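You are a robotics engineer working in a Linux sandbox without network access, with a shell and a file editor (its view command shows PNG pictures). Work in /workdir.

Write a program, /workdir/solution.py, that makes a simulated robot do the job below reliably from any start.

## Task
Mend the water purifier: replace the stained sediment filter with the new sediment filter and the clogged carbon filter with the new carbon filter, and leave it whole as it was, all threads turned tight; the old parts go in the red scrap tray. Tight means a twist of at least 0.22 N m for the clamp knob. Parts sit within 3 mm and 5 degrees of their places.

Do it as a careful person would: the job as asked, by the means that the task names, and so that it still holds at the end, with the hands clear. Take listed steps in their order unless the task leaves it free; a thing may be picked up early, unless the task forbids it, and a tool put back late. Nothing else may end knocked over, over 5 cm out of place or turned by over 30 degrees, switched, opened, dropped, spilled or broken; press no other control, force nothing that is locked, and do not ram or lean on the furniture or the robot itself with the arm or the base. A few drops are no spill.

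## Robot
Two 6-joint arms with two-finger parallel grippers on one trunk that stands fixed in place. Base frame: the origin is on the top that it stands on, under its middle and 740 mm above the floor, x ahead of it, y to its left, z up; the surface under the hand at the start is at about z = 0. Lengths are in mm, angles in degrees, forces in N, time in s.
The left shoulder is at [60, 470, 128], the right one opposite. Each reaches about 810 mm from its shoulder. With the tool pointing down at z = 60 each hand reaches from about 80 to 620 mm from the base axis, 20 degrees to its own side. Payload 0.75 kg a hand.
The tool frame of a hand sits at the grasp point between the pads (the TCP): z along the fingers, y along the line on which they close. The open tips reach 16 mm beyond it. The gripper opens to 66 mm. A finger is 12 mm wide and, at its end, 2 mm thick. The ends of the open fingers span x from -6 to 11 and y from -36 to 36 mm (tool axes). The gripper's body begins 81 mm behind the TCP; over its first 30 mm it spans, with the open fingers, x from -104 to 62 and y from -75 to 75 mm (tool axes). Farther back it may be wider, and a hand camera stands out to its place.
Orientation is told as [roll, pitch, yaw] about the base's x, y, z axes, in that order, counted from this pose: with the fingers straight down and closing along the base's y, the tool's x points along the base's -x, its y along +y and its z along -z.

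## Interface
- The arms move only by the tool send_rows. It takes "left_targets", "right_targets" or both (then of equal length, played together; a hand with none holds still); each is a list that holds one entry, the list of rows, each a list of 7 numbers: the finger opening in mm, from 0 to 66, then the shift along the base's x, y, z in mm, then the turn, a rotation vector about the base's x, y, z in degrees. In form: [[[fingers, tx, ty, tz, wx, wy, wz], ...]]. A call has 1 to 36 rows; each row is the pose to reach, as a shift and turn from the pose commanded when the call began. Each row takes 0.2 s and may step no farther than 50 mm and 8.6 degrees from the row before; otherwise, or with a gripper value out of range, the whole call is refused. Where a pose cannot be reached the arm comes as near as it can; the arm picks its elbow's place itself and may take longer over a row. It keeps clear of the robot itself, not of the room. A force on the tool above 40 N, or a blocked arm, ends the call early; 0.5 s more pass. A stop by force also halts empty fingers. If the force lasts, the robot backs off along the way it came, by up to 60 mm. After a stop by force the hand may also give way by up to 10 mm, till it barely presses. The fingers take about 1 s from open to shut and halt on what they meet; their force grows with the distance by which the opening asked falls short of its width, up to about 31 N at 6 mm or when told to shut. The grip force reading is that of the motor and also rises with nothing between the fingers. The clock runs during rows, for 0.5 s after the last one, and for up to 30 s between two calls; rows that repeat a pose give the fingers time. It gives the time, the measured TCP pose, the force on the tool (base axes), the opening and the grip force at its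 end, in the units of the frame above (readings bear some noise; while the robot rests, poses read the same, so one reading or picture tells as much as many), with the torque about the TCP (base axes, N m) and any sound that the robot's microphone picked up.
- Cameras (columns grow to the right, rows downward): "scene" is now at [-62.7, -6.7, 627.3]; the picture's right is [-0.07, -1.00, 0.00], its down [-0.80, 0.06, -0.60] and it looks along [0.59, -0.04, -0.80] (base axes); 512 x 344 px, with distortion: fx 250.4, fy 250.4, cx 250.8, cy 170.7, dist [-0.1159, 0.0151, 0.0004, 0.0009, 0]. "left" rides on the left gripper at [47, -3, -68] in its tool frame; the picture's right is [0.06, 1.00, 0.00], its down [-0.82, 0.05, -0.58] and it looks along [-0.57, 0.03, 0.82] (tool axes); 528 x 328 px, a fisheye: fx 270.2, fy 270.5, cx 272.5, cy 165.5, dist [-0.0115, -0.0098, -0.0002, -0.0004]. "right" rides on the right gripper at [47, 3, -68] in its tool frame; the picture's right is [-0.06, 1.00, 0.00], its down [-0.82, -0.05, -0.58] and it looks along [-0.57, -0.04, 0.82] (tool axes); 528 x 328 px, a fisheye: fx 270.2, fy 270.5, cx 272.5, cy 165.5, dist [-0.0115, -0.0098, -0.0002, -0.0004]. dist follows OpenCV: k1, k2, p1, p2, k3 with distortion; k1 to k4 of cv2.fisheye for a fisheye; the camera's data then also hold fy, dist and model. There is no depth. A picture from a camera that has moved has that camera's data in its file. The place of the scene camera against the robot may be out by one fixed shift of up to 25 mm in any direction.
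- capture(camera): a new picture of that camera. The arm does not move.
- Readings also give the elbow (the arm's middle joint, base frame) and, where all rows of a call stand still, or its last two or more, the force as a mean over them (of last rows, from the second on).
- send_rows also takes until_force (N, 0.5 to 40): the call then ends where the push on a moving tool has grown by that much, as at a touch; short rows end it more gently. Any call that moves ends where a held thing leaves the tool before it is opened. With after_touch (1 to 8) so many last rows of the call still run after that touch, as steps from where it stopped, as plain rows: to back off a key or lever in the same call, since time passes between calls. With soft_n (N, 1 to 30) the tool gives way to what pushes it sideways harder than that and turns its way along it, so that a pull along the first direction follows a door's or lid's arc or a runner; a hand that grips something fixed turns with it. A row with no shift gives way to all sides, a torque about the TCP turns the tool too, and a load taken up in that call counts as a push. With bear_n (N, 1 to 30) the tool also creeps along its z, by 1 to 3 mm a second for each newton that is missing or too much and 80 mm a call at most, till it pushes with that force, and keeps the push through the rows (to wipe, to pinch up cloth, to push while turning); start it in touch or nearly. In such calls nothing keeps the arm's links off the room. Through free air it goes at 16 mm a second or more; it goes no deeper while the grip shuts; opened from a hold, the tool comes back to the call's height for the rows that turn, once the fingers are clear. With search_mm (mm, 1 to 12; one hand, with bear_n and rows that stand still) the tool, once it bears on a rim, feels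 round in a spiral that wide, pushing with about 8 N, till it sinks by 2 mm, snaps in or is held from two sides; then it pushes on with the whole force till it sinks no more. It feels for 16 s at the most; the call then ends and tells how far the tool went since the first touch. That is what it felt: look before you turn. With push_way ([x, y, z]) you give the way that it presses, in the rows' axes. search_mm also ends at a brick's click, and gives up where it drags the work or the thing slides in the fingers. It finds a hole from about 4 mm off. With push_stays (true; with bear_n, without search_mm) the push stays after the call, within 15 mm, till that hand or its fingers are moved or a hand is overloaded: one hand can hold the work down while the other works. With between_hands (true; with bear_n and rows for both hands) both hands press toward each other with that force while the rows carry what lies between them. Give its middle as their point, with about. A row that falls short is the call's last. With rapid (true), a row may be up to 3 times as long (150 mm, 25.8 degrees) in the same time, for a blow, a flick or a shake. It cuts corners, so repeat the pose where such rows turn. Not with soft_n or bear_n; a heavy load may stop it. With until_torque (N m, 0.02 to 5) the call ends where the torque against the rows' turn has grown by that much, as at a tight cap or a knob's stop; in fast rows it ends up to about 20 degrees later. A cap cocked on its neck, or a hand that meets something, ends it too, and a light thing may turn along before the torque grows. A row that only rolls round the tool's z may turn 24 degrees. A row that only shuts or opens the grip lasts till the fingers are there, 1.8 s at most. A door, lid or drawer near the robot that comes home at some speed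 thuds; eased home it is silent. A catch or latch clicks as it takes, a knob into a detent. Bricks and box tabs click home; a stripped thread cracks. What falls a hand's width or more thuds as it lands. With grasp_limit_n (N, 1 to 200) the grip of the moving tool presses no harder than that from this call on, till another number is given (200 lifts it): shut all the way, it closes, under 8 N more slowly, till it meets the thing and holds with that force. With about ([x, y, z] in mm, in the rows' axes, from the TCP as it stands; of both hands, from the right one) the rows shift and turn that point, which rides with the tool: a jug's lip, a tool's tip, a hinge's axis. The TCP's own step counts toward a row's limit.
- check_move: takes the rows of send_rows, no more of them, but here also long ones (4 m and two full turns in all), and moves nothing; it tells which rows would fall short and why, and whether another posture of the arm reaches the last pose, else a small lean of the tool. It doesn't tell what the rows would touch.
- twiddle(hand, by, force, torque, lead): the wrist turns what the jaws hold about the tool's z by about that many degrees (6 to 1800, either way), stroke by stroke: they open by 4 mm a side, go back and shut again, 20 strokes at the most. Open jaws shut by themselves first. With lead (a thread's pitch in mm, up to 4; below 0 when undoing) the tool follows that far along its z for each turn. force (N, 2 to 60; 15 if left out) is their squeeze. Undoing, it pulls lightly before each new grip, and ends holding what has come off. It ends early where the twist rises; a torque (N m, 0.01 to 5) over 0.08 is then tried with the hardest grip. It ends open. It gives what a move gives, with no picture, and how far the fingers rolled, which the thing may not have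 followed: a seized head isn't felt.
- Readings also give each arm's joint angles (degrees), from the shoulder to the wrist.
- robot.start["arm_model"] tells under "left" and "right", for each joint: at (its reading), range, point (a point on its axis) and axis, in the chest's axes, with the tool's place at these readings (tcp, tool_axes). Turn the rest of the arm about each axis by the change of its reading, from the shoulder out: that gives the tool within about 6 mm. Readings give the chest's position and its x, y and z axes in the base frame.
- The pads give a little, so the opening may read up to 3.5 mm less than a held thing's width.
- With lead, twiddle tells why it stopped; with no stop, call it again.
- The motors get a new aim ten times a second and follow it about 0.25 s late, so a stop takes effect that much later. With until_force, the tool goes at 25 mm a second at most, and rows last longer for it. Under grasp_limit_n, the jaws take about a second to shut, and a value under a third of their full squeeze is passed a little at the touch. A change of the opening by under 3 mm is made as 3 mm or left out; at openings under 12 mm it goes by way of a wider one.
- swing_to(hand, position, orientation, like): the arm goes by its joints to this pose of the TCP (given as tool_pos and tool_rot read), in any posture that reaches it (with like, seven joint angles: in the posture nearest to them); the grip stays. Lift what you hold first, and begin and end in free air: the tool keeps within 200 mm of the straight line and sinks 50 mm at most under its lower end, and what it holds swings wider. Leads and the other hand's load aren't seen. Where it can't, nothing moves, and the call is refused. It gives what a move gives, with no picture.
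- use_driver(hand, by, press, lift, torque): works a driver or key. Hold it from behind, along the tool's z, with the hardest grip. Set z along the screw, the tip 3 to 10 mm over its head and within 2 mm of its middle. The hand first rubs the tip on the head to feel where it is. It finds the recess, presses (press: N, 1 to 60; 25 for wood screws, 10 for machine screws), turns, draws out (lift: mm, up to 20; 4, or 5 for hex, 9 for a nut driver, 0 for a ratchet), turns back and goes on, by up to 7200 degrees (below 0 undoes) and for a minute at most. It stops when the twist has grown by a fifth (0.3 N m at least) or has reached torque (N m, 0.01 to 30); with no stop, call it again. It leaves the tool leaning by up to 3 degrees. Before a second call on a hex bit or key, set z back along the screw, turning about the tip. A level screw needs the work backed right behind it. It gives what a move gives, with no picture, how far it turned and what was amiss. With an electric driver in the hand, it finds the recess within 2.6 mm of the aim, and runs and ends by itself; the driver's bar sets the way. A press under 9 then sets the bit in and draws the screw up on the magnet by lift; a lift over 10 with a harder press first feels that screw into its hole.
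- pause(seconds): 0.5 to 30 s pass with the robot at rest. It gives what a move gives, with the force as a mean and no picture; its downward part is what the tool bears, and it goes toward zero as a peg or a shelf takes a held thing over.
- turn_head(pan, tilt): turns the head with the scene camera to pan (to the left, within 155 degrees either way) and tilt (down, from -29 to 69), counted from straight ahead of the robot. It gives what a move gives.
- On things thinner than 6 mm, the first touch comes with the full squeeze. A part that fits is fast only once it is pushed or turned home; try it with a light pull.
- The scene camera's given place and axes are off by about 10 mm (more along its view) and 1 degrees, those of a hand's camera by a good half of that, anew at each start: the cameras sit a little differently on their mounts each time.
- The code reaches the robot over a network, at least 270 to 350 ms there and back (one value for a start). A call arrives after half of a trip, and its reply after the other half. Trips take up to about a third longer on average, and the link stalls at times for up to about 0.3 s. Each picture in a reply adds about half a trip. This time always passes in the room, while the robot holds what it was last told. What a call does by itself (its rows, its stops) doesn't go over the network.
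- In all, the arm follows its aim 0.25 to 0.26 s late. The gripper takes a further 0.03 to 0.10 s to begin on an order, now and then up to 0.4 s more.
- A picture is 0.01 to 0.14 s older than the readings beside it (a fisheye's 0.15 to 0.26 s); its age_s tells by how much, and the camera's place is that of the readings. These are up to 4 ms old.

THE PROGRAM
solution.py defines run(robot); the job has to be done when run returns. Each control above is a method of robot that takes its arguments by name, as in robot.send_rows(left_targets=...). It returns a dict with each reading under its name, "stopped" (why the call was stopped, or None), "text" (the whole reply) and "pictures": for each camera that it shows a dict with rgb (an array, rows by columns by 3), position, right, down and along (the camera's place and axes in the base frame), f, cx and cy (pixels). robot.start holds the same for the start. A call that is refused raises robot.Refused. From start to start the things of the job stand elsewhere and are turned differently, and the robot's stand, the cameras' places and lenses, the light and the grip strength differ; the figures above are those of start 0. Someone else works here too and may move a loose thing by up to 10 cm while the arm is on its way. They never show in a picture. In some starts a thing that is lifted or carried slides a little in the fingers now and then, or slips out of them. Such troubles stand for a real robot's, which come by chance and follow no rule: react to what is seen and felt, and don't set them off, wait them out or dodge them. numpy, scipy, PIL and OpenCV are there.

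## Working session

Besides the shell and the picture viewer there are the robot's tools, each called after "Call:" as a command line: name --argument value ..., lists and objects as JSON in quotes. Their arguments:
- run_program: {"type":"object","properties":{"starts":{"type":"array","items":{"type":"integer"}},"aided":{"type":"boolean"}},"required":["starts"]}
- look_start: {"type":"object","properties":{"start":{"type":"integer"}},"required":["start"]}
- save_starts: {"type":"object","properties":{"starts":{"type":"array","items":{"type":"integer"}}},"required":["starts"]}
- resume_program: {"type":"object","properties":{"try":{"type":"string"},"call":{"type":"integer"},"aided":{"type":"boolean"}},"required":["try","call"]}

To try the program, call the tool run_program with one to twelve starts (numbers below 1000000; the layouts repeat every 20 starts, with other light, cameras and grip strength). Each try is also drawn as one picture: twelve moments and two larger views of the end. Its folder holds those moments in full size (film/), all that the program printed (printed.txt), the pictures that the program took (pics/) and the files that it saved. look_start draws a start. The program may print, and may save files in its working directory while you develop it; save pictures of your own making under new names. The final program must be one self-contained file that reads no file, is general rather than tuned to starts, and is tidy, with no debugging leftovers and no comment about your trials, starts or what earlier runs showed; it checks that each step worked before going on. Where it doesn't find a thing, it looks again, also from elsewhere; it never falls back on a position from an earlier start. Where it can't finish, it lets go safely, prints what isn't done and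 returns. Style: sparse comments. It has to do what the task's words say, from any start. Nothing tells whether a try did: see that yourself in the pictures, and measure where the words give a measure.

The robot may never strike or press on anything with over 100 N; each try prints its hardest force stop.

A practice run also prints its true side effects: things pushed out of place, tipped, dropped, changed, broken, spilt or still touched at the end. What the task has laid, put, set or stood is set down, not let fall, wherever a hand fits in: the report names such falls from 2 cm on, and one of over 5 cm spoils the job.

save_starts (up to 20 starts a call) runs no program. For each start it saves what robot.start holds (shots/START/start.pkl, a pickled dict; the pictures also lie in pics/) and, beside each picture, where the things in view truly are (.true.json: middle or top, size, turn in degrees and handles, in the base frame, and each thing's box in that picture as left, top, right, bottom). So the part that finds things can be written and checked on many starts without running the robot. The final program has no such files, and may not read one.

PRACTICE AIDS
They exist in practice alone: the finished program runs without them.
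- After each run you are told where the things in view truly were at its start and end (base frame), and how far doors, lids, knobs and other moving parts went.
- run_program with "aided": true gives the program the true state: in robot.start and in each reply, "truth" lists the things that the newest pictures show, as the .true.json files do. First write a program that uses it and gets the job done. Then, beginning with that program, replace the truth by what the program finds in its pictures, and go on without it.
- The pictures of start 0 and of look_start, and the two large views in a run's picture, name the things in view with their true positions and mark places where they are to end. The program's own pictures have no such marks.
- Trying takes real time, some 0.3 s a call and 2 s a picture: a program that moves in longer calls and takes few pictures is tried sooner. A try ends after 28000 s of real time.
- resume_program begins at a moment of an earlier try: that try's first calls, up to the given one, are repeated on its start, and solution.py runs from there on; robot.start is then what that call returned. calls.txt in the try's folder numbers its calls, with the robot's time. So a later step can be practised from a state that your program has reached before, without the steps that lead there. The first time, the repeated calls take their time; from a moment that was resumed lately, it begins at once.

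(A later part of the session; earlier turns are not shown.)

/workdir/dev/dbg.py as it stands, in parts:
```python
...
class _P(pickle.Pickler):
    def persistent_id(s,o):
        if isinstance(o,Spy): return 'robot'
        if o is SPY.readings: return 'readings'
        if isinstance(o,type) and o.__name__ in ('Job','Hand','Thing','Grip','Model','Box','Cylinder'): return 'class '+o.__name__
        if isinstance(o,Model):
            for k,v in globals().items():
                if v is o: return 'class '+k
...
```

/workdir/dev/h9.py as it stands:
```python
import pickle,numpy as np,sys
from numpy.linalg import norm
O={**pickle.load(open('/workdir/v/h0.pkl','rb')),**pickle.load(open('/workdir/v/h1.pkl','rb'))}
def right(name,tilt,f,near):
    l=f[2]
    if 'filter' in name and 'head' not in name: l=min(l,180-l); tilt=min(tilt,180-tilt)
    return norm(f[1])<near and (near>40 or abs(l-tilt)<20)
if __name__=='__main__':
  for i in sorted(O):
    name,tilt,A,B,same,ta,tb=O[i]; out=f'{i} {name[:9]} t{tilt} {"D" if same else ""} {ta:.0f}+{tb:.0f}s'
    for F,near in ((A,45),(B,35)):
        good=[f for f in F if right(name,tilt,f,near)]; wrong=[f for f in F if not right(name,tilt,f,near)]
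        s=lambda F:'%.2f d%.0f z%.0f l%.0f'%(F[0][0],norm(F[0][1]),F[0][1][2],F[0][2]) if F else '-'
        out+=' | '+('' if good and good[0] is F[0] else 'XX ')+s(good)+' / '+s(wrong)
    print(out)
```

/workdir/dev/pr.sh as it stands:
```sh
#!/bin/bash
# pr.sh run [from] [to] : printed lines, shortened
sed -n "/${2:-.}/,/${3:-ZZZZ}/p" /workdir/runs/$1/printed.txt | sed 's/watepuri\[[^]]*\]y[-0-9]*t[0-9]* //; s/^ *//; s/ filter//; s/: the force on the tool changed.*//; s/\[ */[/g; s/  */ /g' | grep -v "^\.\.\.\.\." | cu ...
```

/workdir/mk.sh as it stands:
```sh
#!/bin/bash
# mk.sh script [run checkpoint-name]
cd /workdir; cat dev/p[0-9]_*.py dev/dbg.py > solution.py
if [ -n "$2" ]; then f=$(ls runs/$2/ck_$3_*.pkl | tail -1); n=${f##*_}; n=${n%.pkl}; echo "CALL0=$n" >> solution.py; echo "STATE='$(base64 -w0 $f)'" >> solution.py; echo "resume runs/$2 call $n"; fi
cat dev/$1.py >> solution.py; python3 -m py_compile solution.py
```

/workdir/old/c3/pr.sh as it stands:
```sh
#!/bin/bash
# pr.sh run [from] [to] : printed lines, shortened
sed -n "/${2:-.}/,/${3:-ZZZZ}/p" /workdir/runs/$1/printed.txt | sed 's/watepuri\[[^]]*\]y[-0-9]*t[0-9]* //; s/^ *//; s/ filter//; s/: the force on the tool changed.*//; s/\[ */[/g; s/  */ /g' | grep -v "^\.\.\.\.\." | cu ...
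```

Call:
run_program --starts '[41,42,43,44]' --aided true

```text
start 41: the program crashed; ended at 31 s after 15 calls; force stops 0; side effects: none; picture: runs/046_start41/film.png
truly, at the start (base frame, mm): water purifier middle [259.0, -27.0, 83.0], turned -49.0 degrees; new sediment filter middle [346.0, 339.0, 54.0], turned -90.0 degrees; new carbon filter middle [346.0, 267.0, 54.0], turned -90.0 degrees; purifier cover middle [241.0, -6.0, 164.0], turned -49.0 degrees; stained sediment filter middle [188.0, -2.0, 76.0], turned -49.0 degrees; scrap top [324.0, -295.0, 4.0], turned -111.0 degrees; purifier leaflet middle [545.0, -5.0, 133.0], turned -89.0 degrees; red scrap tray middle [324.0, -295.0, 15.0], turned -111.0 degrees; purple spares tray middle [346.0, 303.0, 7.0], turned -90.0 degrees
truly, at the end (base frame, mm): water purifier middle [259.0, -27.0, 83.0], turned -49.0 degrees; new sediment filter middle [346.0, 339.0, 54.0], turned -90.0 degrees; new carbon filter middle [346.0, 267.0, 54.0], turned -90.0 degrees; membrane filter middle [295.0, -10.0, 76.0], turned -49.0 degrees; mineral filter middle [245.0, 48.0, 76.0], turned -49.0 degrees; purifier cover middle [241.0, -6.0, 164.0], turned -49.0 degrees; stained sediment filter middle [188.0, -2.0, 76.0], turned -49.0 degrees; clogged carbon filter middle [238.0, -59.0, 76.0], turned -49.0 degrees; scrap top [324.0, -295.0, 4.0], turned -111.0 degrees; red scrap tray middle [324.0, -295.0, 15.0], turned -111.0 degrees; purple spares tray middle [346.0, 303.0, 7.0], turned -90.0 degrees; blue shorts middle [461.0, 528.0, 34.0], its own corners (two of the hem, then the upper outer ends) [[471.0, 574.0, 1.0], [342.0, 565.0, 1.0], [343.0, 460.0, 6.0], [491.0, 435.0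, 2.0]], the middle of its top edge [385.0, 508.0, 1.0], 18% lying open
........................................................................................................................................................................................................................................................................................................................................................................................................................................................................................................................................................................................................................................................................................................................................................................................................................................................................................................................................................................................................................................................................................................................................................................................................................................................................................................................................................................................................................................................................................................................................................................................................................................................................................................................................................
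Traceback (most recent call last):
  File "solution.py", line 1871, in run
    full(job,globals().get('FIRST',0),globals().get('LAST_STEP',99))
    ~~~~^^^^^^^^^^^^^^^^^^^^^^^^^^^^^^^^^^^^^^^^^^^^^^^^^^^^^^^^^^^^
  File "solution.py", line 1852, in full
    checkpoint(job,'s%d'%i)
    ~~~~~~~~~~^^^^^^^^^^^^^
  File "solution.py", line 1830, in checkpoint
    with open(f'ck_{name}_{SPY.n}.pkl','wb') as f: _P(f).dump(job)
                                                   ~~~~~~~~~~^^^^^
_pickle.PicklingError: Can't pickle <class '<run_path>.Picture'>: import of module '<run_path>' failed

start 42: the program crashed; ended at 28 s after 15 calls; force stops 0; side effects: none; picture: runs/046_start42/film.png
truly, at the start (base frame, mm): water purifier middle [251.0, -89.0, 83.0], turned -39.0 degrees; new sediment filter middle [286.0, 212.0, 54.0], turned 13.0 degrees; new carbon filter middle [350.0, 154.0, 54.0], turned -57.0 degrees; membrane filter middle [283.0, -66.0, 76.0], turned -39.0 degrees; mineral filter middle [224.0, -18.0, 76.0], turned -39.0 degrees; purifier cover middle [229.0, -72.0, 164.0], turned -39.0 degrees; stained sediment filter middle [176.0, -77.0, 76.0], turned -39.0 degrees; clogged carbon filter middle [235.0, -125.0, 76.0], turned -39.0 degrees; scrap top [284.0, -423.0, 4.0], turned -52.0 degrees; red scrap tray middle [284.0, -423.0, 15.0], turned -52.0 degrees; blue shorts middle [461.0, 428.0, 34.0], its own corners (two of the hem, then the upper outer ends) [[471.0, 474.0, 1.0], [342.0, 465.0, 1.0], [343.0, 360.0, 6.0], [491.0, 335.0, 2.0]], the middle of its top edge [385.0, 408.0, 1.0], 18% lying open; purifier leaflet middle [562.0, -103.0, 133.0], turned -88.0 degrees; purple spares tray middle [330.0, 185.0,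 7.0], turned -57.0 degrees
truly, at the end (base frame, mm): water purifier middle [251.0, -89.0, 83.0], turned -39.0 degrees; new sediment filter middle [286.0, 212.0, 54.0], turned 13.0 degrees; new carbon filter middle [350.0, 154.0, 54.0], turned -57.0 degrees; membrane filter middle [283.0, -66.0, 76.0], turned -39.0 degrees; mineral filter middle [224.0, -18.0, 76.0], turned -39.0 degrees; purifier cover middle [229.0, -72.0, 164.0], turned -39.0 degrees; stained sediment filter middle [176.0, -77.0, 76.0], turned -39.0 degrees; clogged carbon filter middle [235.0, -125.0, 76.0], turned -39.0 degrees; scrap top [284.0, -423.0, 4.0], turned -52.0 degrees; red scrap tray middle [284.0, -423.0, 15.0], turned -52.0 degrees; blue shorts middle [461.0, 428.0, 34.0], its own corners (two of the hem, then the upper outer ends) [[471.0, 474.0, 1.0], [342.0, 465.0, 1.0], [343.0, 360.0, 6.0], [491.0, 335.0, 2.0]], the middle of its top edge [385.0, 408.0, 1.0], 18% lying open; purple spares tray middle [330.0, 185.0, 7.0], turned -57.0 degrees
..............................................................................................................................................................................................................................................................................................................................................................................................................................................................................................................................................................................................................................................................................................................................................................................................................................................................................................................................................................................................................................................................................................................................................................................................................................................................................................................................................................................................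..........................................................................................................................................................................................................................................................................................................................................................
Traceback (most recent call last):
  File "solution.py", line 1871, in run
    full(job,globals().get('FIRST',0),globals().get('LAST_STEP',99))
    ~~~~^^^^^^^^^^^^^^^^^^^^^^^^^^^^^^^^^^^^^^^^^^^^^^^^^^^^^^^^^^^^
  File "solution.py", line 1852, in full
    checkpoint(job,'s%d'%i)
    ~~~~~~~~~~^^^^^^^^^^^^^
  File "solution.py", line 1830, in checkpoint
    with open(f'ck_{name}_{SPY.n}.pkl','wb') as f: _P(f).dump(job)
                                                   ~~~~~~~~~~^^^^^
_pickle.PicklingError: Can't pickle <class '<run_path>.Picture'>: import of module '<run_path>' failed

start 43: the program crashed; ended at 32 s after 15 calls; force stops 0; side effects: none; picture: runs/046_start43/film.png
truly, at the start (base frame, mm): water purifier middle [336.0, 4.0, 83.0], turned -137.0 degrees; new sediment filter middle [381.0, 331.0, 54.0], turned -111.0 degrees; new carbon filter middle [374.0, 255.0, 54.0], turned -89.0 degrees; membrane filter middle [354.0, -31.0, 76.0], turned -137.0 degrees; purifier cover middle [356.0, 23.0, 164.0], turned -137.0 degrees; stained sediment filter middle [358.0, 76.0, 76.0], turned -137.0 degrees; clogged carbon filter middle [302.0, 24.0, 76.0], turned -137.0 degrees; scrap top [364.0, -238.0, 4.0], turned -112.0 degrees; red scrap tray middle [364.0, -238.0, 15.0], turned -112.0 degrees; purple spares tray middle [373.0, 291.0, 7.0], turned -89.0 degrees; purifier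 leaflet middle [600.0, 92.0, 133.0], turned -94.0 degrees
truly, at the end (base frame, mm): water purifier middle [336.0, 4.0, 83.0], turned -137.0 degrees; new sediment filter middle [381.0, 331.0, 54.0], turned -111.0 degrees; new carbon filter middle [374.0, 255.0, 54.0], turned -89.0 degrees; membrane filter middle [354.0, -31.0, 76.0], turned -137.0 degrees; purifier cover middle [356.0, 23.0, 164.0], turned -137.0 degrees; stained sediment filter middle [358.0, 76.0, 76.0], turned -137.0 degrees; clogged carbon filter middle [302.0, 24.0, 76.0], turned -137.0 degrees; scrap top [364.0, -238.0, 4.0], turned -112.0 degrees; purple spares tray middle [373.0, 291.0, 7.0], turned -89.0 degrees; red scrap tray middle [364.0, -238.0, 15.0], turned -112.0 degrees; blue shorts middle [511.0, 528.0, 34.0], its own corners (two of the hem, then the upper outer ends) [[521.0, 574.0, 1.0], [392.0, 565.0, 1.0], [393.0, 460.0, 6.0], [541.0, 435.0, 2.0]], the middle of its top edge [435.0, 508.0, 1.0], 18% lying open
..............................................................................................................................................................................................................................................................................................................................................................................................................................................................................................................................................................................................................................................................................................................................................................................................................................................................................................................................................................................................................................................................................................................................................................................................................................................................................................................................................................................................................................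..........................................................................................................................................................................................................................................................................................................................
Traceback (most recent call last):
  File "solution.py", line 1871, in run
    full(job,globals().get('FIRST',0),globals().get('LAST_STEP',99))
    ~~~~^^^^^^^^^^^^^^^^^^^^^^^^^^^^^^^^^^^^^^^^^^^^^^^^^^^^^^^^^^^^
  File "solution.py", line 1852, in full
    checkpoint(job,'s%d'%i)
    ~~~~~~~~~~^^^^^^^^^^^^^
  File "solution.py", line 1830, in checkpoint
    with open(f'ck_{name}_{SPY.n}.pkl','wb') as f: _P(f).dump(job)
                                                   ~~~~~~~~~~^^^^^
_pickle.PicklingError: Can't pickle <class '<run_path>.Picture'>: import of module '<run_path>' failed

start 44: the program crashed; ended at 27 s after 15 calls; force stops 0; side effects: none; picture: runs/046_start44/film.png
truly, at the start (base frame, mm): water purifier middle [289.0, 56.0, 83.0], turned -82.0 degrees; new sediment filter middle [285.0, 332.0, 54.0], turned -94.0 degrees; new carbon filter middle [281.0, 261.0, 54.0], turned -94.0 degrees; membrane filter middle [328.0, 52.0, 76.0], turned -82.0 degrees; mineral filter middle [318.0, 127.0, 76.0], turned -82.0 degrees; purifier cover middle [285.0, 84.0, 164.0], turned -82.0 degrees; stained sediment filter middle [242.0, 116.0, 76.0], turned -82.0 degrees; clogged carbon filter middle [253.0, 41.0, 76.0], turned -82.0 degrees; scrap top [226.0, -266.0, 4.0], turned -82.0 degrees; purple spares tray middle [283.0, 296.0, 7.0], turned -94.0 degrees; blue shorts middle [411.0, 528.0, 34.0], its own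 corners (two of the hem, then the upper outer ends) [[421.0, 574.0, 1.0], [292.0, 565.0, 1.0], [293.0, 461.0, 6.0], [441.0, 435.0, 2.0]], the middle of its top edge [335.0, 508.0, 1.0], 18% lying open; red scrap tray middle [226.0, -266.0, 15.0], turned -82.0 degrees; purifier leaflet middle [504.0, -56.0, 133.0], turned -89.0 degrees
truly, at the end (base frame, mm): water purifier middle [289.0, 56.0, 83.0], turned -82.0 degrees; new sediment filter middle [285.0, 332.0, 54.0], turned -94.0 degrees; new carbon filter middle [281.0, 261.0, 54.0], turned -94.0 degrees; membrane filter middle [328.0, 52.0, 76.0], turned -82.0 degrees; mineral filter middle [318.0, 127.0, 76.0], turned -82.0 degrees; purifier cover middle [285.0, 84.0, 164.0], turned -82.0 degrees; stained sediment filter middle [242.0, 116.0, 76.0], turned -82.0 degrees; clogged carbon filter middle [253.0, 41.0, 76.0], turned -82.0 degrees; scrap top [226.0, -266.0, 4.0], turned -82.0 degrees; purple spares tray middle [283.0, 296.0, 7.0], turned -94.0 degrees; red scrap tray middle [226.0, -266.0, 15.0], turned -82.0 degrees; blue shorts middle [411.0, 528.0, 34.0], its own corners (two of the hem, then the upper outer ends) [[421.0, 574.0, 1.0], [292.0, 565.0, 1.0], [293.0, 461.0, 6.0], [441.0, 435.0, 2.0]], the middle of its top edge [335.0, 508.0, 1.0], 18% lying open
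........................................................................................................................................................................................................................................................................................................................................................................................................................................................................................................................................................................................................................................................................................................................................................................................................................................................................................................................................................................................................................................................................................................................................................................................................................................................................................................................................................................................................................................................................................................................................................................................................................................................................................................................................................
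Traceback (most recent call last):
  File "solution.py", line 1871, in run
    full(job,globals().get('FIRST',0),globals().get('LAST_STEP',99))
    ~~~~^^^^^^^^^^^^^^^^^^^^^^^^^^^^^^^^^^^^^^^^^^^^^^^^^^^^^^^^^^^^
  File "solution.py", line 1852, in full
    checkpoint(job,'s%d'%i)
    ~~~~~~~~~~^^^^^^^^^^^^^
  File "solution.py", line 1830, in checkpoint
    with open(f'ck_{name}_{SPY.n}.pkl','wb') as f: _P(f).dump(job)
                                                   ~~~~~~~~~~^^^^^
_pickle.PicklingError: Can't pickle <class '<run_path>.Picture'>: import of module '<run_path>' failed
```

```bash
cd /workdir && sed -i "s/('Job','Hand','Thing','Grip','Model','Box','Cylinder')/('Job','Hand','Thing','Grip','Model','Box','Cylinder','Picture')/" dev/dbg.py && ./mk.sh g6 && df -h /workdir | tail -1
```

```text
/dev/vda        252G  6.0G   76G   8% /
```

Call:
run_program --starts '[41,42,43,44]' --aided true

```text
start 41: the program ran to its end; ended at 233 s after 98 calls; force stops 0; side effects: none; picture: runs/047_start41/film.png
truly, at the start (base frame, mm): water purifier middle [259.0, -27.0, 83.0], turned -49.0 degrees; new sediment filter middle [346.0, 339.0, 54.0], turned -90.0 degrees; new carbon filter middle [346.0, 267.0, 54.0], turned -90.0 degrees; purifier cover middle [241.0, -6.0, 164.0], turned -49.0 degrees; stained sediment filter middle [188.0, -2.0, 76.0], turned -49.0 degrees; scrap top [324.0, -295.0, 4.0], turned -111.0 degrees; purifier leaflet middle [545.0, -5.0, 133.0], turned -89.0 degrees; red scrap tray middle [324.0, -295.0, 15.0], turned -111.0 degrees; purple spares tray middle [346.0, 303.0, 7.0], turned -90.0 degrees
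truly, at the end (base frame, mm): water purifier middle [259.0, -27.0, 83.0], turned -49.0 degrees; new sediment filter middle [346.0, 339.0, 54.0], turned -90.0 degrees; new carbon filter middle [347.0, 267.0, 54.0], turned -90.0 degrees; membrane filter middle [295.0, -10.0, 76.0], turned -49.0 degrees; mineral filter middle [245.0, 48.0, 76.0], turned -49.0 degrees; filter head middle [241.0, -6.0, 135.0], turned -49.0 degrees; purifier cover middle [214.0, 342.0, 83.0], turned 10.0 degrees; clamp knob middle [241.0, -6.0, 162.0], turned -49.0 degrees; stained sediment filter middle [188.0, -2.0, 76.0], turned -49.0 degrees; clogged carbon filter middle [238.0, -59.0, 76.0], turned -49.0 degrees; scrap top [324.0, -295.0, 4.0], turned -111.0 degrees; red scrap tray middle [324.0, -295.0, 15.0], turned -111.0 degrees; purple spares tray middle [346.0, 303.0, 7.0], turned -90.0 degrees; blue shorts middle [461.0, 528.0, 34.0], its own corners (two of the hem, then the upper outer ends) [[471.0, 574.0, 1.0], [342.0, 565.0, 1.0], [343.0, 460.0, 6.0], [491.0, 435.0, 2.0]], the middle of its top edge [385.0, 508.0, 1.0], 18% lying open
...............................................................................................................................................................................................................................................................................................................................................................................................................................................................................................................................................................................................................................................................................................................................................................................................................................................................................................................................................................................................................................................................................................................................................................................................................................................................................................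....................................................................................................................................................................................................................................................................................................................................................................................................................................................................................................................................................................................................................................................................................................................................................................................................................................................................................................................................................................................................................................................................................................................................................................................................................................................................................................

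start 42: the program ran to its end; ended at 216 s after 83 calls; force stops 0; side effects: none; picture: runs/047_start42/film.png
truly, at the start (base frame, mm): water purifier middle [251.0, -89.0, 83.0], turned -39.0 degrees; new sediment filter middle [286.0, 212.0, 54.0], turned 13.0 degrees; new carbon filter middle [350.0, 154.0, 54.0], turned -57.0 degrees; membrane filter middle [283.0, -66.0, 76.0], turned -39.0 degrees; mineral filter middle [224.0, -18.0, 76.0], turned -39.0 degrees; purifier cover middle [229.0, -72.0, 164.0], turned -39.0 degrees; stained sediment filter middle [176.0, -77.0, 76.0], turned -39.0 degrees; clogged carbon filter middle [235.0, -125.0, 76.0], turned -39.0 degrees; scrap top [284.0, -423.0, 4.0], turned -52.0 degrees; red scrap tray middle [284.0, -423.0, 15.0], turned -52.0 degrees; blue shorts middle [461.0, 428.0, 34.0], its own corners (two of the hem, then the upper outer ends) [[471.0, 474.0, 1.0], [342.0, 465.0, 1.0], [343.0, 360.0, 6.0], [491.0, 335.0, 2.0]], the middle of its top edge [385.0, 408.0, 1.0], 18% lying open; purifier leaflet middle [562.0, -103.0, 133.0], turned -88.0 degrees; purple spares tray middle [330.0, 185.0, 7.0], turned -57.0 degrees
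truly, at the end (base frame, mm): water purifier middle [251.0, -89.0, 83.0], turned -39.0 degrees; new sediment filter middle [127.0, 334.0, 22.0], turned 156.0 degrees; new carbon filter middle [346.0, 255.0, 32.0], turned -44.0 degrees; membrane filter middle [283.0, -66.0, 76.0], turned -39.0 degrees; mineral filter middle [224.0, -18.0, 76.0], turned -39.0 degrees; filter head middle [229.0, -72.0, 135.0], turned -39.0 degrees; purifier cover middle [36.0, 152.0, 39.0], turned 152.0 degrees; clamp knob middle [229.0, -72.0, 162.0], turned -39.0 degrees; stained sediment filter middle [176.0, -77.0, 76.0], turned -39.0 degrees; clogged carbon filter middle [235.0, -125.0, 76.0], turned -39.0 degrees; scrap top [284.0, -423.0, 4.0], turned -52.0 degrees; red scrap tray middle [284.0, -423.0, 15.0], turned -52.0 degrees; blue shorts middle [461.0, 428.0, 34.0], its own corners (two of the hem, then the upper outer ends) [[471.0, 474.0, 1.0], [342.0, 465.0, 1.0], [343.0, 360.0, 6.0], [491.0, 335.0, 2.0]], the middle of its top edge [385.0, 408.0, 1.0], 18% lying open; purple spares tray middle [331.0, 184.0, 7.0], turned -57.0 degrees
............................................................................................................................................................................................................................................................................................................................................................................................................................................................................................................................................................................................................................................................................................................................................................................................................................................................................................................................................................................................................................................................................................................................................................................................................................................................................................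.......................................................................................................................................................................................................................................................................................................................................................................................................................................................................................................................................................................................................................................................................................................................................................................................................................................................................................................................................................................................................................................................................................................................................................................................................................................................................................................

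start 43: the program ran to its end; ended at 159 s after 63 calls; force stops 0; side effects: none; picture: runs/047_start43/film.png
truly, at the start (base frame, mm): water purifier middle [336.0, 4.0, 83.0], turned -137.0 degrees; new sediment filter middle [381.0, 331.0, 54.0], turned -111.0 degrees; new carbon filter middle [374.0, 255.0, 54.0], turned -89.0 degrees; membrane filter middle [354.0, -31.0, 76.0], turned -137.0 degrees; purifier cover middle [356.0, 23.0, 164.0], turned -137.0 degrees; stained sediment filter middle [358.0, 76.0, 76.0], turned -137.0 degrees; clogged carbon filter middle [302.0, 24.0, 76.0], turned -137.0 degrees; scrap top [364.0, -238.0, 4.0], turned -112.0 degrees; red scrap tray middle [364.0, -238.0, 15.0], turned -112.0 degrees; purple spares tray middle [373.0, 291.0, 7.0], turned -89.0 degrees; purifier leaflet middle [600.0, 92.0, 133.0], turned -94.0 degrees
truly, at the end (base frame, mm): water purifier middle [336.0, 4.0, 83.0], turned -137.0 degrees; new sediment filter middle [381.0, 331.0, 54.0], turned -111.0 degrees; new carbon filter middle [374.0, 255.0, 54.0], turned -89.0 degrees; membrane filter middle [354.0, -31.0, 76.0], turned -137.0 degrees; filter head middle [356.0, 23.0, 135.0], turned -137.0 degrees; purifier cover middle [142.0, -129.0, 39.0], turned -147.0 degrees; clamp knob middle [356.0, 23.0, 162.0], turned -137.0 degrees; stained sediment filter middle [358.0, 76.0, 76.0], turned -137.0 degrees; clogged carbon filter middle [302.0, 24.0, 76.0], turned -137.0 degrees; scrap top [364.0, -238.0, 4.0], turned -112.0 degrees; purple spares tray middle [373.0, 291.0, 7.0], turned -89.0 degrees; red scrap tray middle [364.0, -238.0, 15.0], turned -112.0 degrees; blue shorts middle [511.0, 528.0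, 34.0], its own corners (two of the hem, then the upper outer ends) [[521.0, 574.0, 1.0], [392.0, 565.0, 1.0], [393.0, 460.0, 6.0], [541.0, 435.0, 2.0]], the middle of its top edge [435.0, 508.0, 1.0], 18% lying open
......................................................................................................................................................................................................................................................................................................................................................................................................................................................................................................................................................................................................................................................................................................................................................................................................................................................................................................................................................................................................................................................................................................................................................................................................................................................................................................................................................................................................................................................................................................................................................................................................................................................................................................................................................................................................................................................................................................................................................................................................................................................................................................................................................................................................................................................................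.............................................................................................................................................................................................................................................................................................................................

start 44: the program ran to its end; ended at 340 s after 130 calls; force stops 0; side effects: wp cover is still touched; picture: runs/047_start44/film.png
truly, at the start (base frame, mm): water purifier middle [289.0, 56.0, 83.0], turned -82.0 degrees; new sediment filter middle [285.0, 332.0, 54.0], turned -94.0 degrees; new carbon filter middle [281.0, 261.0, 54.0], turned -94.0 degrees; membrane filter middle [328.0, 52.0, 76.0], turned -82.0 degrees; mineral filter middle [318.0, 127.0, 76.0], turned -82.0 degrees; purifier cover middle [285.0, 84.0, 164.0], turned -82.0 degrees; stained sediment filter middle [242.0, 116.0, 76.0], turned -82.0 degrees; clogged carbon filter middle [253.0, 41.0, 76.0], turned -82.0 degrees; scrap top [226.0, -266.0, 4.0], turned -82.0 degrees; purple spares tray middle [283.0, 296.0, 7.0], turned -94.0 degrees; blue shorts middle [411.0, 528.0, 34.0], its own corners (two of the hem, then the upper outer ends) [[421.0, 574.0, 1.0], [292.0, 565.0, 1.0], [293.0, 461.0, 6.0], [441.0, 435.0, 2.0]], the middle of its top edge [335.0, 508.0, 1.0], 18% lying open; red scrap tray middle [226.0, -266.0, 15.0], turned -82.0 degrees; purifier leaflet middle [504.0, -56.0, 133.0], turned -89.0 degrees
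truly, at the end (base frame, mm): water purifier middle [289.0, 56.0, 83.0], turned -82.0 degrees; new sediment filter middle [285.0, 332.0, 54.0], turned -94.0 degrees; new carbon filter middle [281.0, 261.0, 54.0], turned -94.0 degrees; filter head middle [286.0, 84.0, 135.0], turned -82.0 degrees; purifier cover middle [69.0, 24.0, 75.0], turned -36.0 degrees; clamp knob middle [285.0, 84.0, 162.0], turned -82.0 degrees; stained sediment filter middle [242.0, 116.0, 76.0], turned -82.0 degrees; clogged carbon filter middle [253.0, 41.0, 76.0], turned -82.0 degrees; scrap top [226.0, -266.0, 4.0], turned -82.0 degrees; purple spares tray middle [283.0, 296.0, 7.0], turned -94.0 degrees; red scrap tray middle [226.0, -266.0, 15.0], turned -82.0 degrees; blue shorts middle [411.0, 528.0, 34.0], its own corners (two of the hem, then the upper outer ends) [[421.0, 574.0, 1.0], [292.0, 565.0, 1.0], [293.0, 461.0, 6.0], [441.0, 435.0, 2.0]], the middle of its top edge [335.0, 508.0, 1.0], 18% lying open
.......................................................................................................................................................................................................................................................................................................................................................................................................................................................................................................................................................................................................................................................................................................................................................................................................................................................................................................................................................................................................................................................................................................................................................................................................................................................................................................................................................................................................................................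............................................................................................................................................................................................................................................................................................................................................................................................................................................................................................................................................................................................................................................................................................................................................................................................................................................................................................................................................................................................................................................................................................................................................................
```

```bash
cd /workdir && for s in 41 42 43 44; do echo "--- $s"; W=230 dev/pr.sh 047_start$s DROP | grep -aE "^(SLIP|Trying|GAVE|ALL|SEARCH|hunt|choose|STOP|SOUND|==|look.*cover)" | head -40; done
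```

```text
--- 41
SLIP 27 cover at [213.4 88.4 192.8] t=65 w 0.0
Trying to take the cover off: the cover slipped out of the fingers.
== trouble done at call 27, t=65
hunt #31 3s at [213. 88. 269.] 0.63 [215. 332. 85.] l91 | 0.59 [258. -16. 98.] l3 | 0.58 [257. -16. 98.] l3 puricove[215, 343, 83]y12t90
hunt #33 1s at [215. 332. 170.] 0.40 [194. 352. 21.] l164 | 0.40 [192. 352. 19.] l180 | 0.37 [195. 346. 20.] l164 puricove[215, 343, 83]y12t90
hunt #35 2s at [213. 88. 155.] 0.56 [237. -24. 106.] l1 | 0.42 [206. 21. 52.] l91 | 0.38 [221. -8. 82.] l176 puricove[215, 343, 83]y12t90
hunt #38 1s at [237. -24. 144.] 0.36 [243. -20. 89.] l173 | 0.33 [250. -12. 76.] l177 | 0.33 [250. -12. 76.] l177 puricove[215, 343, 83]y12t90
hunt #41 2s at [370. -15. 0.] 0.22 [334. 49. 139.] l3 | 0.22 [333. 18. 157.] l4 | 0.18 [332. 18. 158.] l5 puricove[215, 343, 83]y12t90
hunt #44 2s at [258. -16. 136.] 0.54 [244. -14. 85.] l178 | 0.54 [244. -14. 85.] l178 | 0.37 [242. -12. 81.] l169 puricove[215, 343, 83]y12t90
SEARCH #44 23s cover [244.2 -14.1 85.4] lean 178 puricove[215, 343, 83]y12t90
choose left cover cost 67 spin 11 lean 2 0.0s
choose right cover cost 67 spin -20 lean 2 0.0s
look #47 l cover ok q0.93 c0.58 0.9s [242.9 -15.6 85.7] l179 d [2.5 -0.2 -0.2 0. -0.8 3.3] puricove[215, 343, 83]y12t90
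choose left cover cost 66 spin 8 lean 1 0.0s
Trying to take the cover off: the left hand has no way to take the cover.
== trouble done at call 47, t=112
hunt #49 4s at [243. -16. 125.] 0.60 [259. -16. 96.] l2 | 0.58 [259. -16. 96.] l2 | 0.49 [291. -17. 55.] l21 puricove[215, 343, 83]y12t90
hunt #51 1s at [259. -16. 135.] 0.42 [245. -14. 85.] l177 | 0.41 [245. -14. 85.] l177 | 0.31 [242. -12. 81.] l168 puricove[215, 343, 83]y12t90
hunt #54 1s at [370. -15. 0.] 0.21 [334. 49. 141.] l2 | 0.20 [333. 18. 158.] l3 | 0.20 [331. 3. 165.] l7 puricove[215, 343, 83]y12t90
hunt #59 1s at [227. 308. 79.] 0.45 [147. 354. 17.] l0 | 0.38 [178. 353. 22.] l165 | 0.38 [178. 353. 22.] l165 puricove[215, 343, 83]y12t90
SEARCH #59 15s cover [242.9 -15.6 85.7] lean 179 puricove[215, 343, 83]y12t90
Trying to take the cover off: the cover is not to be found.
== trouble done at call 59, t=141
hunt #62 4s at [243. -16. 125.] 0.58 [258. -16. 98.] l3 | 0.58 [258. -16. 97.] l2 | 0.48 [298. -17. 33.] l164 puricove[215, 343, 83]y12t90
hunt #64 1s at [258. -16. 136.] 0.50 [244. -14. 85.] l177 | 0.49 [244. -14. 85.] l178 | 0.30 [249. -16. 83.] l170 puricove[215, 343, 83]y12t90
hunt #67 1s at [370. -15. 0.] 0.31 [164. -65. 144.] l0 | 0.23 [334. 18. 161.] l4 | 0.18 [334. 18. 161.] l2 puricove[215, 343, 83]y12t90
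hunt #71 1s at [227. 307. 79.] 0.52 [143. 341. 18.] l164 | 0.48 [173. 350. 16.] l176 | 0.47 [170. 351. 20.] l166 puricove[215, 343, 83]y12t90
hunt #74 1s at [143. 341. 76.] 0.31 [195. 382. 60.] l170 | 0.30 [196. 382. 62.] l175 | 0.26 [225. 327. 57.] l86 puricove[215, 343, 83]y12t90
SEARCH #74 17s cover [242.9 -15.6 85.7] lean 179 puricove[215, 343, 83]y12t90
Trying to take the cover off: the cover is not to be found.
== trouble done at call 74, t=173
hunt #76 4s at [243. -16. 125.] 0.58 [258. -16. 98.] l3 | 0.58 [258. -16. 97.] l3 | 0.49 [291. -17. 54.] l22 puricove[215, 343, 83]y12t90
hunt #78 1s at [258. -16. 136.] 0.49 [244. -14. 85.] l178 | 0.49 [244. -13. 85.] l178 | 0.31 [248. -16. 84.] l170 puricove[215, 343, 83]y12t90
hunt #81 1s at [370. -15. 0.] 0.22 [334. 48. 142.] l2 | 0.21 [333. 19. 160.] l7 | 0.18 [333. 20. 159.] l4 puricove[215, 343, 83]y12t90
hunt #86 1s at [227. 308. 79.] 0.52 [172. 350. 20.] l166 | 0.41 [178. 351. 22.] l164 | 0.41 [178. 351. 22.] l164 puricove[215, 343, 83]y12t90
hunt #90 1s at [172. 350. 76.] 0.55 [208. 350. 72.] l96 | 0.36 [209. 342. 76.] l94 | 0.35 [167. 368. 20.] l166 puricove[215, 343, 83]y12t90
SEARCH #90 18s cover [208.3 350.4 71.8] lean 96 puricove[215, 343, 83]y12t90
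choose left cover cost 44 spin 88 lean 50 0.4s
choose right cover cost 1239 spin 27 lean 50 0.3s
look #92 l cover ok q0.83 c0.55 1.1s [214.3 343. 78.7] l98 d [-7.2 -4.8 -8.8 0.6 2.4 -2.8] puricove[215, 343, 83]y12t90
--- 42
SLIP 28 cover at [211.2 44.2 183.7] t=63 w 0.0
Trying to take the cover off: the cover slipped out of the fingers.
== trouble done at call 28, t=63
hunt #32 3s at [211. 44. 260.] 0.64 [357. 106. 47.] l162 | 0.64 [357. 106. 46.] l163 | 0.58 [263. -102. 66.] l6 puricove[351, 128, 45]y-20t166
hunt #34 2s at [357. 106. 111.] 0.51 [360. 131. 47.] l166 | 0.32 [356. 107. 25.] l12 | 0.30 [357. 125. 31.] l179 puricove[351, 128, 45]y-20t166
hunt #36 1s at [211. 44. 155.] 0.33 [235. -57. 66.] l158 | 0.30 [236. -47. 126.] l5 | 0.23 [233. -35. 138.] l1 puricove[351, 128, 45]y-20t166
hunt #40 3s at [360. -96. 0.] 0.31 [260. -31. 140.] l5 | 0.20 [315. -79. 182.] l1 | 0.15 [318. -82. 181.] l2 puricove[351, 128, 45]y-20t166
hunt #43 1s at [263. -102. 106.] 0.33 [233. -89. 74.] l172 | 0.32 [233. -78. 68.] l166 | 0.31 [301. -15. 179.] l5 puricove[351, 128, 45]y-20t166
hunt #46 1s at [329. 305. 150.] 0.17 [406. 214. 19.] l155 | 0.17 [338. 242. 16.] l4 | 0.15 [349. 237. 18.] l4 puricove[351, 128, 45]y-20t166
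SEARCH #46 23s cover [359.9 130.7 47.1] lean 166 puricove[351, 128, 45]y-20t166
choose left cover cost 14 spin -64 lean 6 0.0s
choose right cover cost 32 spin 17 lean 37 0.0s
look #48 l cover ok q0.75 c0.39 1.0s [360.3 131.3 46.8] l168 d [-2.1 -0.3 0.4 -0. 2.2 -0. ] puricove[351, 128, 45]y-20t166
choose left cover cost 14 spin -65 lean 6 0.0s
look #50 l cover ok q0.97 c0.57 0.3s [356.9 127.7 44.4] l166 d [6.3 1.3 1.8 -0.9 -2.3 0.2] puricove[351, 128, 45]y-20t166
look #57 r cover ok q0.97 c0.73 0.8s [257. -6.6 325.5] l84 d [-12.5 -11.5 2.2 -7.9 -0.5 -4.8] puricove[261, -1, 331]y-101t86
look #59 r cover ok q0.96 c0.74 0.8s [263.3 -9.6 324.3] l83 d [7.1 -1.4 1.6 -1. -0.5 0.4] puricove[261, 0, 331]y-101t86
look #62 r cover ok q0.95 c0.74 1.1s [263.2 -9. 325.9] l83 d [-0.2 1.7 -0.4 -0. -0.2 0. ] puricove[260, 0, 332]y-100t86
look #66 r cover ok q0.95 c0.82 0.4s [263.6 -8.4 327.4] l83 d [0.3 1.4 -0.4 -0.2 -0.2 0.2] puricove[259, 0, 333]y-99t86
look #79 r cover ok q0.99 c0.80 0.8s [55.3 148.4] y-120.1 d [7.6 4.6] skew [-3.5 -2.9] rise -2.3 puricove[36, 152, 39]y152t0
== recovered done at call 82, t=210
== s1 done at call 82, t=210
ALL DONE
--- 43
SLIP 34 cover at [339.7 -6.3 189.1] t=84 w 0.0
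Trying to take the cover off: the cover slipped out of the fingers.
== trouble done at call 34, t=84
hunt #38 4s at [340. -5. 266.] 0.87 [359. 17. 162.] l4 | 0.87 [359. 17. 162.] l4 | 0.55 [433. 83. 165.] l5 puricove[354, 20, 168]y-138t4
hunt #40 1s at [359. 17. 201.] 0.77 [352. 19. 167.] l4 | 0.77 [352. 19. 167.] l4 | 0.22 [318. -40. 12.] l173 puricove[354, 20, 168]y-138t4
SEARCH #40 9s cover [352.1 19.2 167.4] lean 4 puricove[354, 20, 168]y-138t4
choose left cover cost 11 spin -8 lean 12 1.6s
choose right cover cost 12 spin -7 lean 20 0.6s
look #42 l cover ok q0.87 c1.00 2.3s [352.7 18.8 167.8] l4 d [0.7 0.2 0.4 -0.1 -0.1 0.1] puricove[354, 20, 168]y-138t4
choose left cover cost 11 spin -8 lean 12 0.4s
look #44 l cover ok q0.84 c0.97 0.8s [353.7 19.9 167.7] l4 d [-0.3 1.5 -0.2 0. 0.2 0.1] puricove[354, 20, 168]y-138t4
look #46 l cover ok q0.85 c0.97 1.2s [353.9 20.2 167.3] l4 d [-0.1 0.4 -0.5 0.1 0. 0.1] puricove[354, 20, 168]y-138t4
look #49 l cover ok q0.78 c0.96 0.3s [354.2 19.7 167.5] l4 d [0.4 -0. 0.2 0.1 0.1 0.1] puricove[354, 20, 168]y-138t4
look #59 l cover ok q0.83 c0.96 1.1s [138.1 -127.9] y-60.6 d [-3.6 3.7] skew [0.9 1.7] rise -0.0 puricove[142, -129, 39]y-147t0
== recovered done at call 62, t=153
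== s1 done at call 62, t=153
ALL DONE
--- 44
SLIP 32 cover at [263.5 -13.8 179.9] t=76 w 0.0
Trying to take the cover off: the cover slipped out of the fingers.
== trouble done at call 32, t=76
hunt #36 4s at [263. -14. 256.] 0.66 [72. 25. 78.] l92 | 0.58 [130. 17. 77.] l92 | 0.58 [93. 54. 39.] l164 puricove[68, 24, 76]y-36t114
hunt #38 1s at [72. 25. 156.] 0.59 [44. 13. 20.] l164 | 0.59 [48. 19. 28.] l180 | 0.59 [48. 19. 28.] l180 puricove[68, 24, 76]y-36t114
hunt #41 2s at [44. 13. 77.] 0.39 [41. 11. 28.] l164 | 0.37 [46. 17. 41.] l174 | 0.34 [43. 14. 32.] l177 puricove[68, 24, 76]y-36t114
hunt #45 1s at [263. -14. 155.] 0.35 [274. 131. 143.] l1 | 0.34 [302. 49. 57.] l93 | 0.34 [336. 149. 186.] l2 puricove[68, 24, 76]y-36t114
hunt #49 1s at [403. 138. 0.] 0.40 [477. 72. 15.] l161 | 0.40 [476. 72. 16.] l163 | 0.36 [358. 88. 168.] l2 puricove[68, 24, 76]y-36t114
hunt #52 1s at [89. 49. 86.] 0.57 [39. -19. 36.] l101 | 0.45 [53. 12. 55.] l87 | 0.42 [57. 10. 11.] l157 puricove[68, 24, 76]y-36t114
hunt #55 1s at [39. -19. 119.] 0.33 [95. 62. 103.] l86 | 0.27 [48. 58. 63.] l162 | 0.25 [15. 58. 68.] l169 puricove[68, 24, 76]y-36t114
hunt #58 2s at [277. 72. 161.] 0.50 [285. 75. 102.] l2 | 0.49 [284. 74. 82.] l177 | 0.46 [284. 74. 81.] l176 puricove[68, 24, 76]y-36t114
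SEARCH #58 38s cover [263.4 -13.8 218. ] lean 0 puricove[68, 24, 76]y-36t114
Trying to take the cover off: the cover is not to be found.
== trouble done at call 58, t=145
hunt #60 4s at [263. -14. 256.] 0.58 [130. 17. 77.] l92 | 0.57 [72. 25. 79.] l92 | 0.56 [93. 53. 38.] l165 puricove[68, 24, 76]y-36t114
hunt #62 1s at [130. 17. 160.] 0.46 [50. 16. 19.] l176 | 0.41 [51. 16. 50.] l162 | 0.40 [50. 7. 55.] l90 puricove[68, 24, 76]y-36t114
hunt #65 2s at [263. -14. 155.] 0.35 [301. 70. 58.] l87 | 0.34 [303. 50. 57.] l93 | 0.32 [277. 134. 142.] l1 puricove[68, 24, 76]y-36t114
hunt #69 1s at [402. 111. 0.] 0.46 [474. 66. 24.] l154 | 0.42 [473. 72. 28.] l165 | 0.40 [465. 76. 62.] l163 puricove[68, 24, 76]y-36t114
hunt #72 1s at [93. 53. 96.] 0.58 [37. -17. 35.] l99 | 0.44 [44. 6. 32.] l163 | 0.42 [47. 18. 22.] l164 puricove[68, 24, 76]y-36t114
hunt #75 1s at [37. -17. 118.] 0.35 [93. 64. 101.] l87 | 0.30 [22. 67. 53.] l164 | 0.26 [22. 74. 65.] l162 puricove[68, 24, 76]y-36t114
hunt #78 1s at [314. 88. 105.] 0.30 [282. 75. 86.] l174 | 0.28 [250. 74. 17.] l164 | 0.28 [284. 72. 81.] l168 puricove[68, 24, 76]y-36t114
SEARCH #78 31s cover [263.4 -13.8 218. ] lean 0 puricove[68, 24, 76]y-36t114
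Trying to take the cover off: the cover is not to be found.
== trouble done at call 78, t=205
hunt #80 4s at [263. -14. 256.] 0.60 [130. 17. 78.] l92 | 0.59 [72. 24. 79.] l93 | 0.56 [90. 48. 39.] l174 puricove[68, 24, 76]y-36t114
hunt #82 1s at [130. 17. 162.] 0.56 [41. 24. 38.] l176 | 0.53 [50. 18. 37.] l176 | 0.49 [52. 15. 51.] l161 puricove[68, 24, 76]y-36t114
hunt #84 1s at [41. 24. 82.] 0.46 [47. 7. 31.] l162 | 0.39 [52. 13. 42.] l176 | 0.39 [48. 9. 28.] l177 puricove[68, 24, 76]y-36t114
hunt #88 1s at [263. -14. 155.] 0.35 [276. 131. 142.] l1 | 0.33 [303. 50. 57.] l93 | 0.27 [335. 184. 161.] l7 puricove[69, 24, 76]y-36t114
hunt #92 1s at [402. 111. 0.] 0.43 [475. 65. 23.] l154 | 0.41 [474. 71. 26.] l164 | 0.39 [472. 74. 29.] l165 puricove[69, 24, 76]y-36t114
hunt #95 1s at [90. 48. 87.] 0.48 [47. 18. 14.] l174 | 0.48 [76. 25. 58.] l94 | 0.44 [38. -3. 45.] l96 puricove[69, 24, 75]y-36t114
hunt #97 1s at [270. 69. 171.] 0.59 [285. 75. 98.] l1 | 0.57 [285. 74. 79.] l179 | 0.56 [285. 74. 78.] l179 puricove[69, 24, 75]y-36t114
SEARCH #97 28s cover [285.3 74.6 98.3] lean 1 puricove[69, 24, 75]y-36t114
choose left cover cost 61 spin -6 lean 9 0.5s
choose right cover cost 63 spin 1 lean 15 0.4s
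look #99 l cover ok q0.80 c0.37 1.8s [284.2 74.3 103.3] l1 d [-1.1 -0. 5.1 0.3 -0.1 -0.7] puricove[69, 24, 75]y-36t114
choose left cover cost 61 spin -7 lean 9 0.5s
Trying to take the cover off: the left hand has no way to take the cover.
== trouble done at call 99, t=260
hunt #101 3s at [284. 74. 142.] 0.61 [72. 24. 79.] l93 | 0.56 [93. 52. 40.] l164 | 0.56 [90. 48. 39.] l174 puricove[69, 24, 75]y-36t114
hunt #103 1s at [72. 24. 158.] 0.63 [50. 18. 28.] l180 | 0.63 [50. 18. 28.] l180 | 0.61 [52. 16. 21.] l168 puricove[69, 24, 75]y-36t114
```

```bash
cd /workdir && ls runs/047_start41/hunt_* runs/047_start44/hunt_* | tr '\n' ' '; python3 - <<'E'
import cv2,numpy as np
L=[('41',31),('41',33),('41',90),('44',36),('44',38),('44',62)]
ims=[cv2.resize(cv2.imread(f'/workdir/runs/047_start{s}/hunt_{n}.png'),(528,330)) for s,n in L]
cv2.imwrite('/workdir/v/a.png',np.vstack([np.hstack(ims[:3]),np.hstack(ims[3:])]))
E
```

```text
runs/047_start41/hunt_31.png runs/047_start41/hunt_33.png runs/047_start41/hunt_35.png runs/047_start41/hunt_38.png runs/047_start41/hunt_41.png runs/047_start41/hunt_44.png runs/047_start41/hunt_49.png runs/047_start41/hunt_51.png runs/047_start41/hunt_54.png runs/047_start41/hunt_59.png runs/047_start41/hunt_62.png runs/047_start41/hunt_64.png runs/047_start41/hunt_67.png runs/047_start41/hunt_71.png runs/047_start41/hunt_74.png runs/047_start41/hunt_76.png runs/047_start41/hunt_78.png runs/047_start41/hunt_81.png runs/047_start41/hunt_86.png runs/047_start41/hunt_90.png runs/047_start44/hunt_101.png runs/047_start44/hunt_103.png runs/047_start44/hunt_106.png runs/047_start44/hunt_109.png runs/047_start44/hunt_111.png runs/047_start44/hunt_114.png runs/047_start44/hunt_117.png runs/047_start44/hunt_120.png runs/047_start44/hunt_123.png runs/047_start44/hunt_36.png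 runs/047_start44/hunt_38.png runs/047_start44/hunt_41.png runs/047_start44/hunt_45.png runs/047_start44/hunt_49.png runs/047_start44/hunt_52.png runs/047_start44/hunt_55.png runs/047_start44/hunt_58.png runs/047_start44/hunt_60.png runs/047_start44/hunt_62.png runs/047_start44/hunt_65.png runs/047_start44/hunt_69.png runs/047_start44/hunt_72.png runs/047_start44/hunt_75.png runs/047_start44/hunt_78.png runs/047_start44/hunt_80.png runs/047_start44/hunt_82.png runs/047_start44/hunt_84.png runs/047_start44/hunt_88.png runs/047_start44/hunt_92.png runs/047_start44/hunt_95.png runs/047_start44/hunt_97.png 
```

View /workdir/v/a.png

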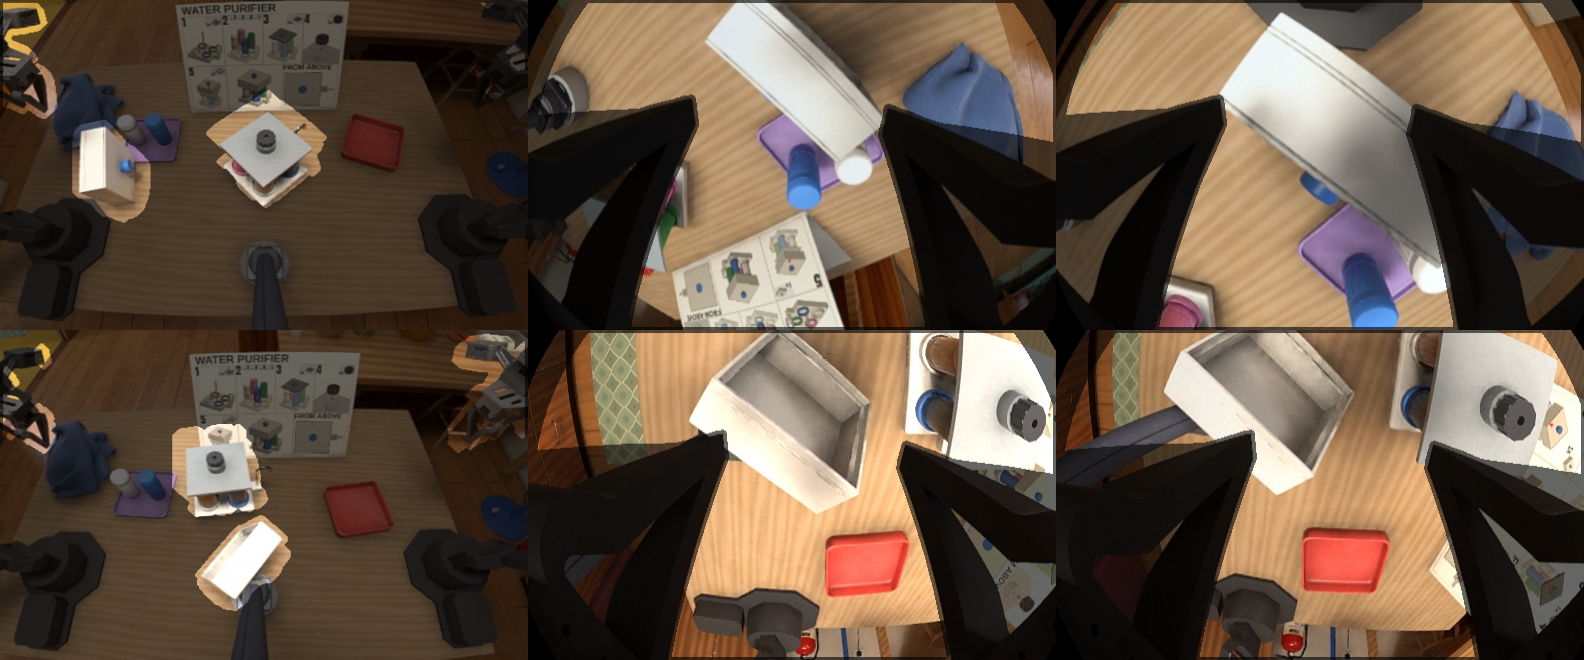

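```bash
cd /workdir && W=200 dev/pr.sh 047_start41 "SEARCH #90" | head -20; echo; W=200 dev/pr.sh 047_start44 "hunt #103" | grep -av "^hunt" | head; cat dev/b3.py | head -40; cat dev/h3.py
```

```text
SEARCH #90 18s cover [208.3 350.4 71.8] lean 96 puricove[215, 343, 83]y12t90
choose left cover cost 44 spin 88 lean 50 0.4s
choose right cover cost 1239 spin 27 lean 50 0.3s
look #92 l cover ok q0.83 c0.55 1.1s [214.3 343. 78.7] l98 d [-7.2 -4.8 -8.8 0.6 2.4 -2.8] puricove[215, 343, 83]y12t90
choose left cover cost 42 spin 86 lean 51 0.5s
look #94 l cover FAIL q0.56 c0.01 1.2s [214.3 343. 78.7] l98 d [0. -0. -0. 0. -0. 0.] puricove[214, 342, 83]y10t90
Trying to take the cover off: the cover is not where it was seen.
GAVE UP take the cover off

SEARCH #123 35s cover [109.3 67.7 74.8] lean 92 puricove[69, 24, 75]y-36t114
choose left cover cost 86 spin 111 lean 41 0.4s
choose right cover cost 236 spin 3 lean 65 0.4s
look #125 l cover FAIL q0.60 c0.43 1.1s [109.3 67.7 74.8] l92 d [0. 0. 0. 0. 0. -0.] puricove[69, 24, 75]y-36t114
look #127 l cover FAIL q0.68 c0.43 0.8s [109.3 67.7 74.8] l92 d [0. 0. 0. 0. 0. -0.] puricove[69, 24, 75]y-36t114
look #129 l cover FAIL q0.58 c0.41 1.1s [109.3 67.7 74.8] l92 d [0. 0. 0. 0. 0. -0.] puricove[69, 24, 75]y-36t114
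Trying to take the cover off: the left hand cannot make out the cover.
GAVE UP take the cover off
exec(open('/workdir/dev/off.py').read())
exec('def canvas'+open('/workdir/dev/tools.py').read().split('def canvas')[1].split('def shots')[0])
C=pickle.load(open('/workdir/v/cases.pkl','rb'))
def case(i):
    c=C[i]; job=load(c['run'],c['ck']); h=job.hands[c['cam']]; h.readings=c['R']
    th=next(t for t in (job.cover,job.head,job.knob,*job.old.values(),*job.new.values()) if t.name==c['name'])
    return c,job,h,th
if __name__=='__main__':
    ims=[]
    for i in map(int,sys.argv[1:]):
        c=C[i]; p=Picture(c['hand']); u=p.project(apply(inv(p.pose),np.array(c['truth']['centre'],float))); r=int(270*(75 if 'filter' in c['name'] and 'head' not in c['name'] else 30 if 'knob' in c['name'] else 120)/norm(p.pose[:3,3]-c['truth']['centre']))
        im=cv2.getRectSubPix(canvas(p,1,.7,False),(2*r,2*r),tuple(map(float,u))); im=cv2.resize(im,(380,380),interpolation=cv2.INTER_CUBIC)
        cv2.putText(im,f"{i} t{c['truth']['tilt']}",(5,15),0,.5,(0,255,255),1); ims.append(im)
    sheet(ims,4)
exec(open('/workdir/dev/h8.py').read().rsplit("if __name__",1)[0]); exec(open('/workdir/dev/h9.py').read().split("def right")[0])
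ims=[]
for i in map(int,sys.argv[3:]):
    c,job,h,th=case(i); renew(job); p=Picture(c['hand']); hide_fingers(p,h.mount,h.width); cam=h.mount@inv(h.pose); f=O[i][3][0]
    u=p.project(apply(cam@f[3],th.own.middle)); s=float(sys.argv[2]); im=cv2.getRectSubPix(draw(canvas(p,s,.7),p,th.own,cam@f[3]),(500,400),tuple(map(float,u*s)))
    cv2.putText(im,f"{i} t{c['truth']['tilt']} {f[0]:.2f} l{f[2]:.0f}",(5,15),0,.5,(0,255,255),1); ims.append(im)
sheet(ims,int(sys.argv[1]))
```

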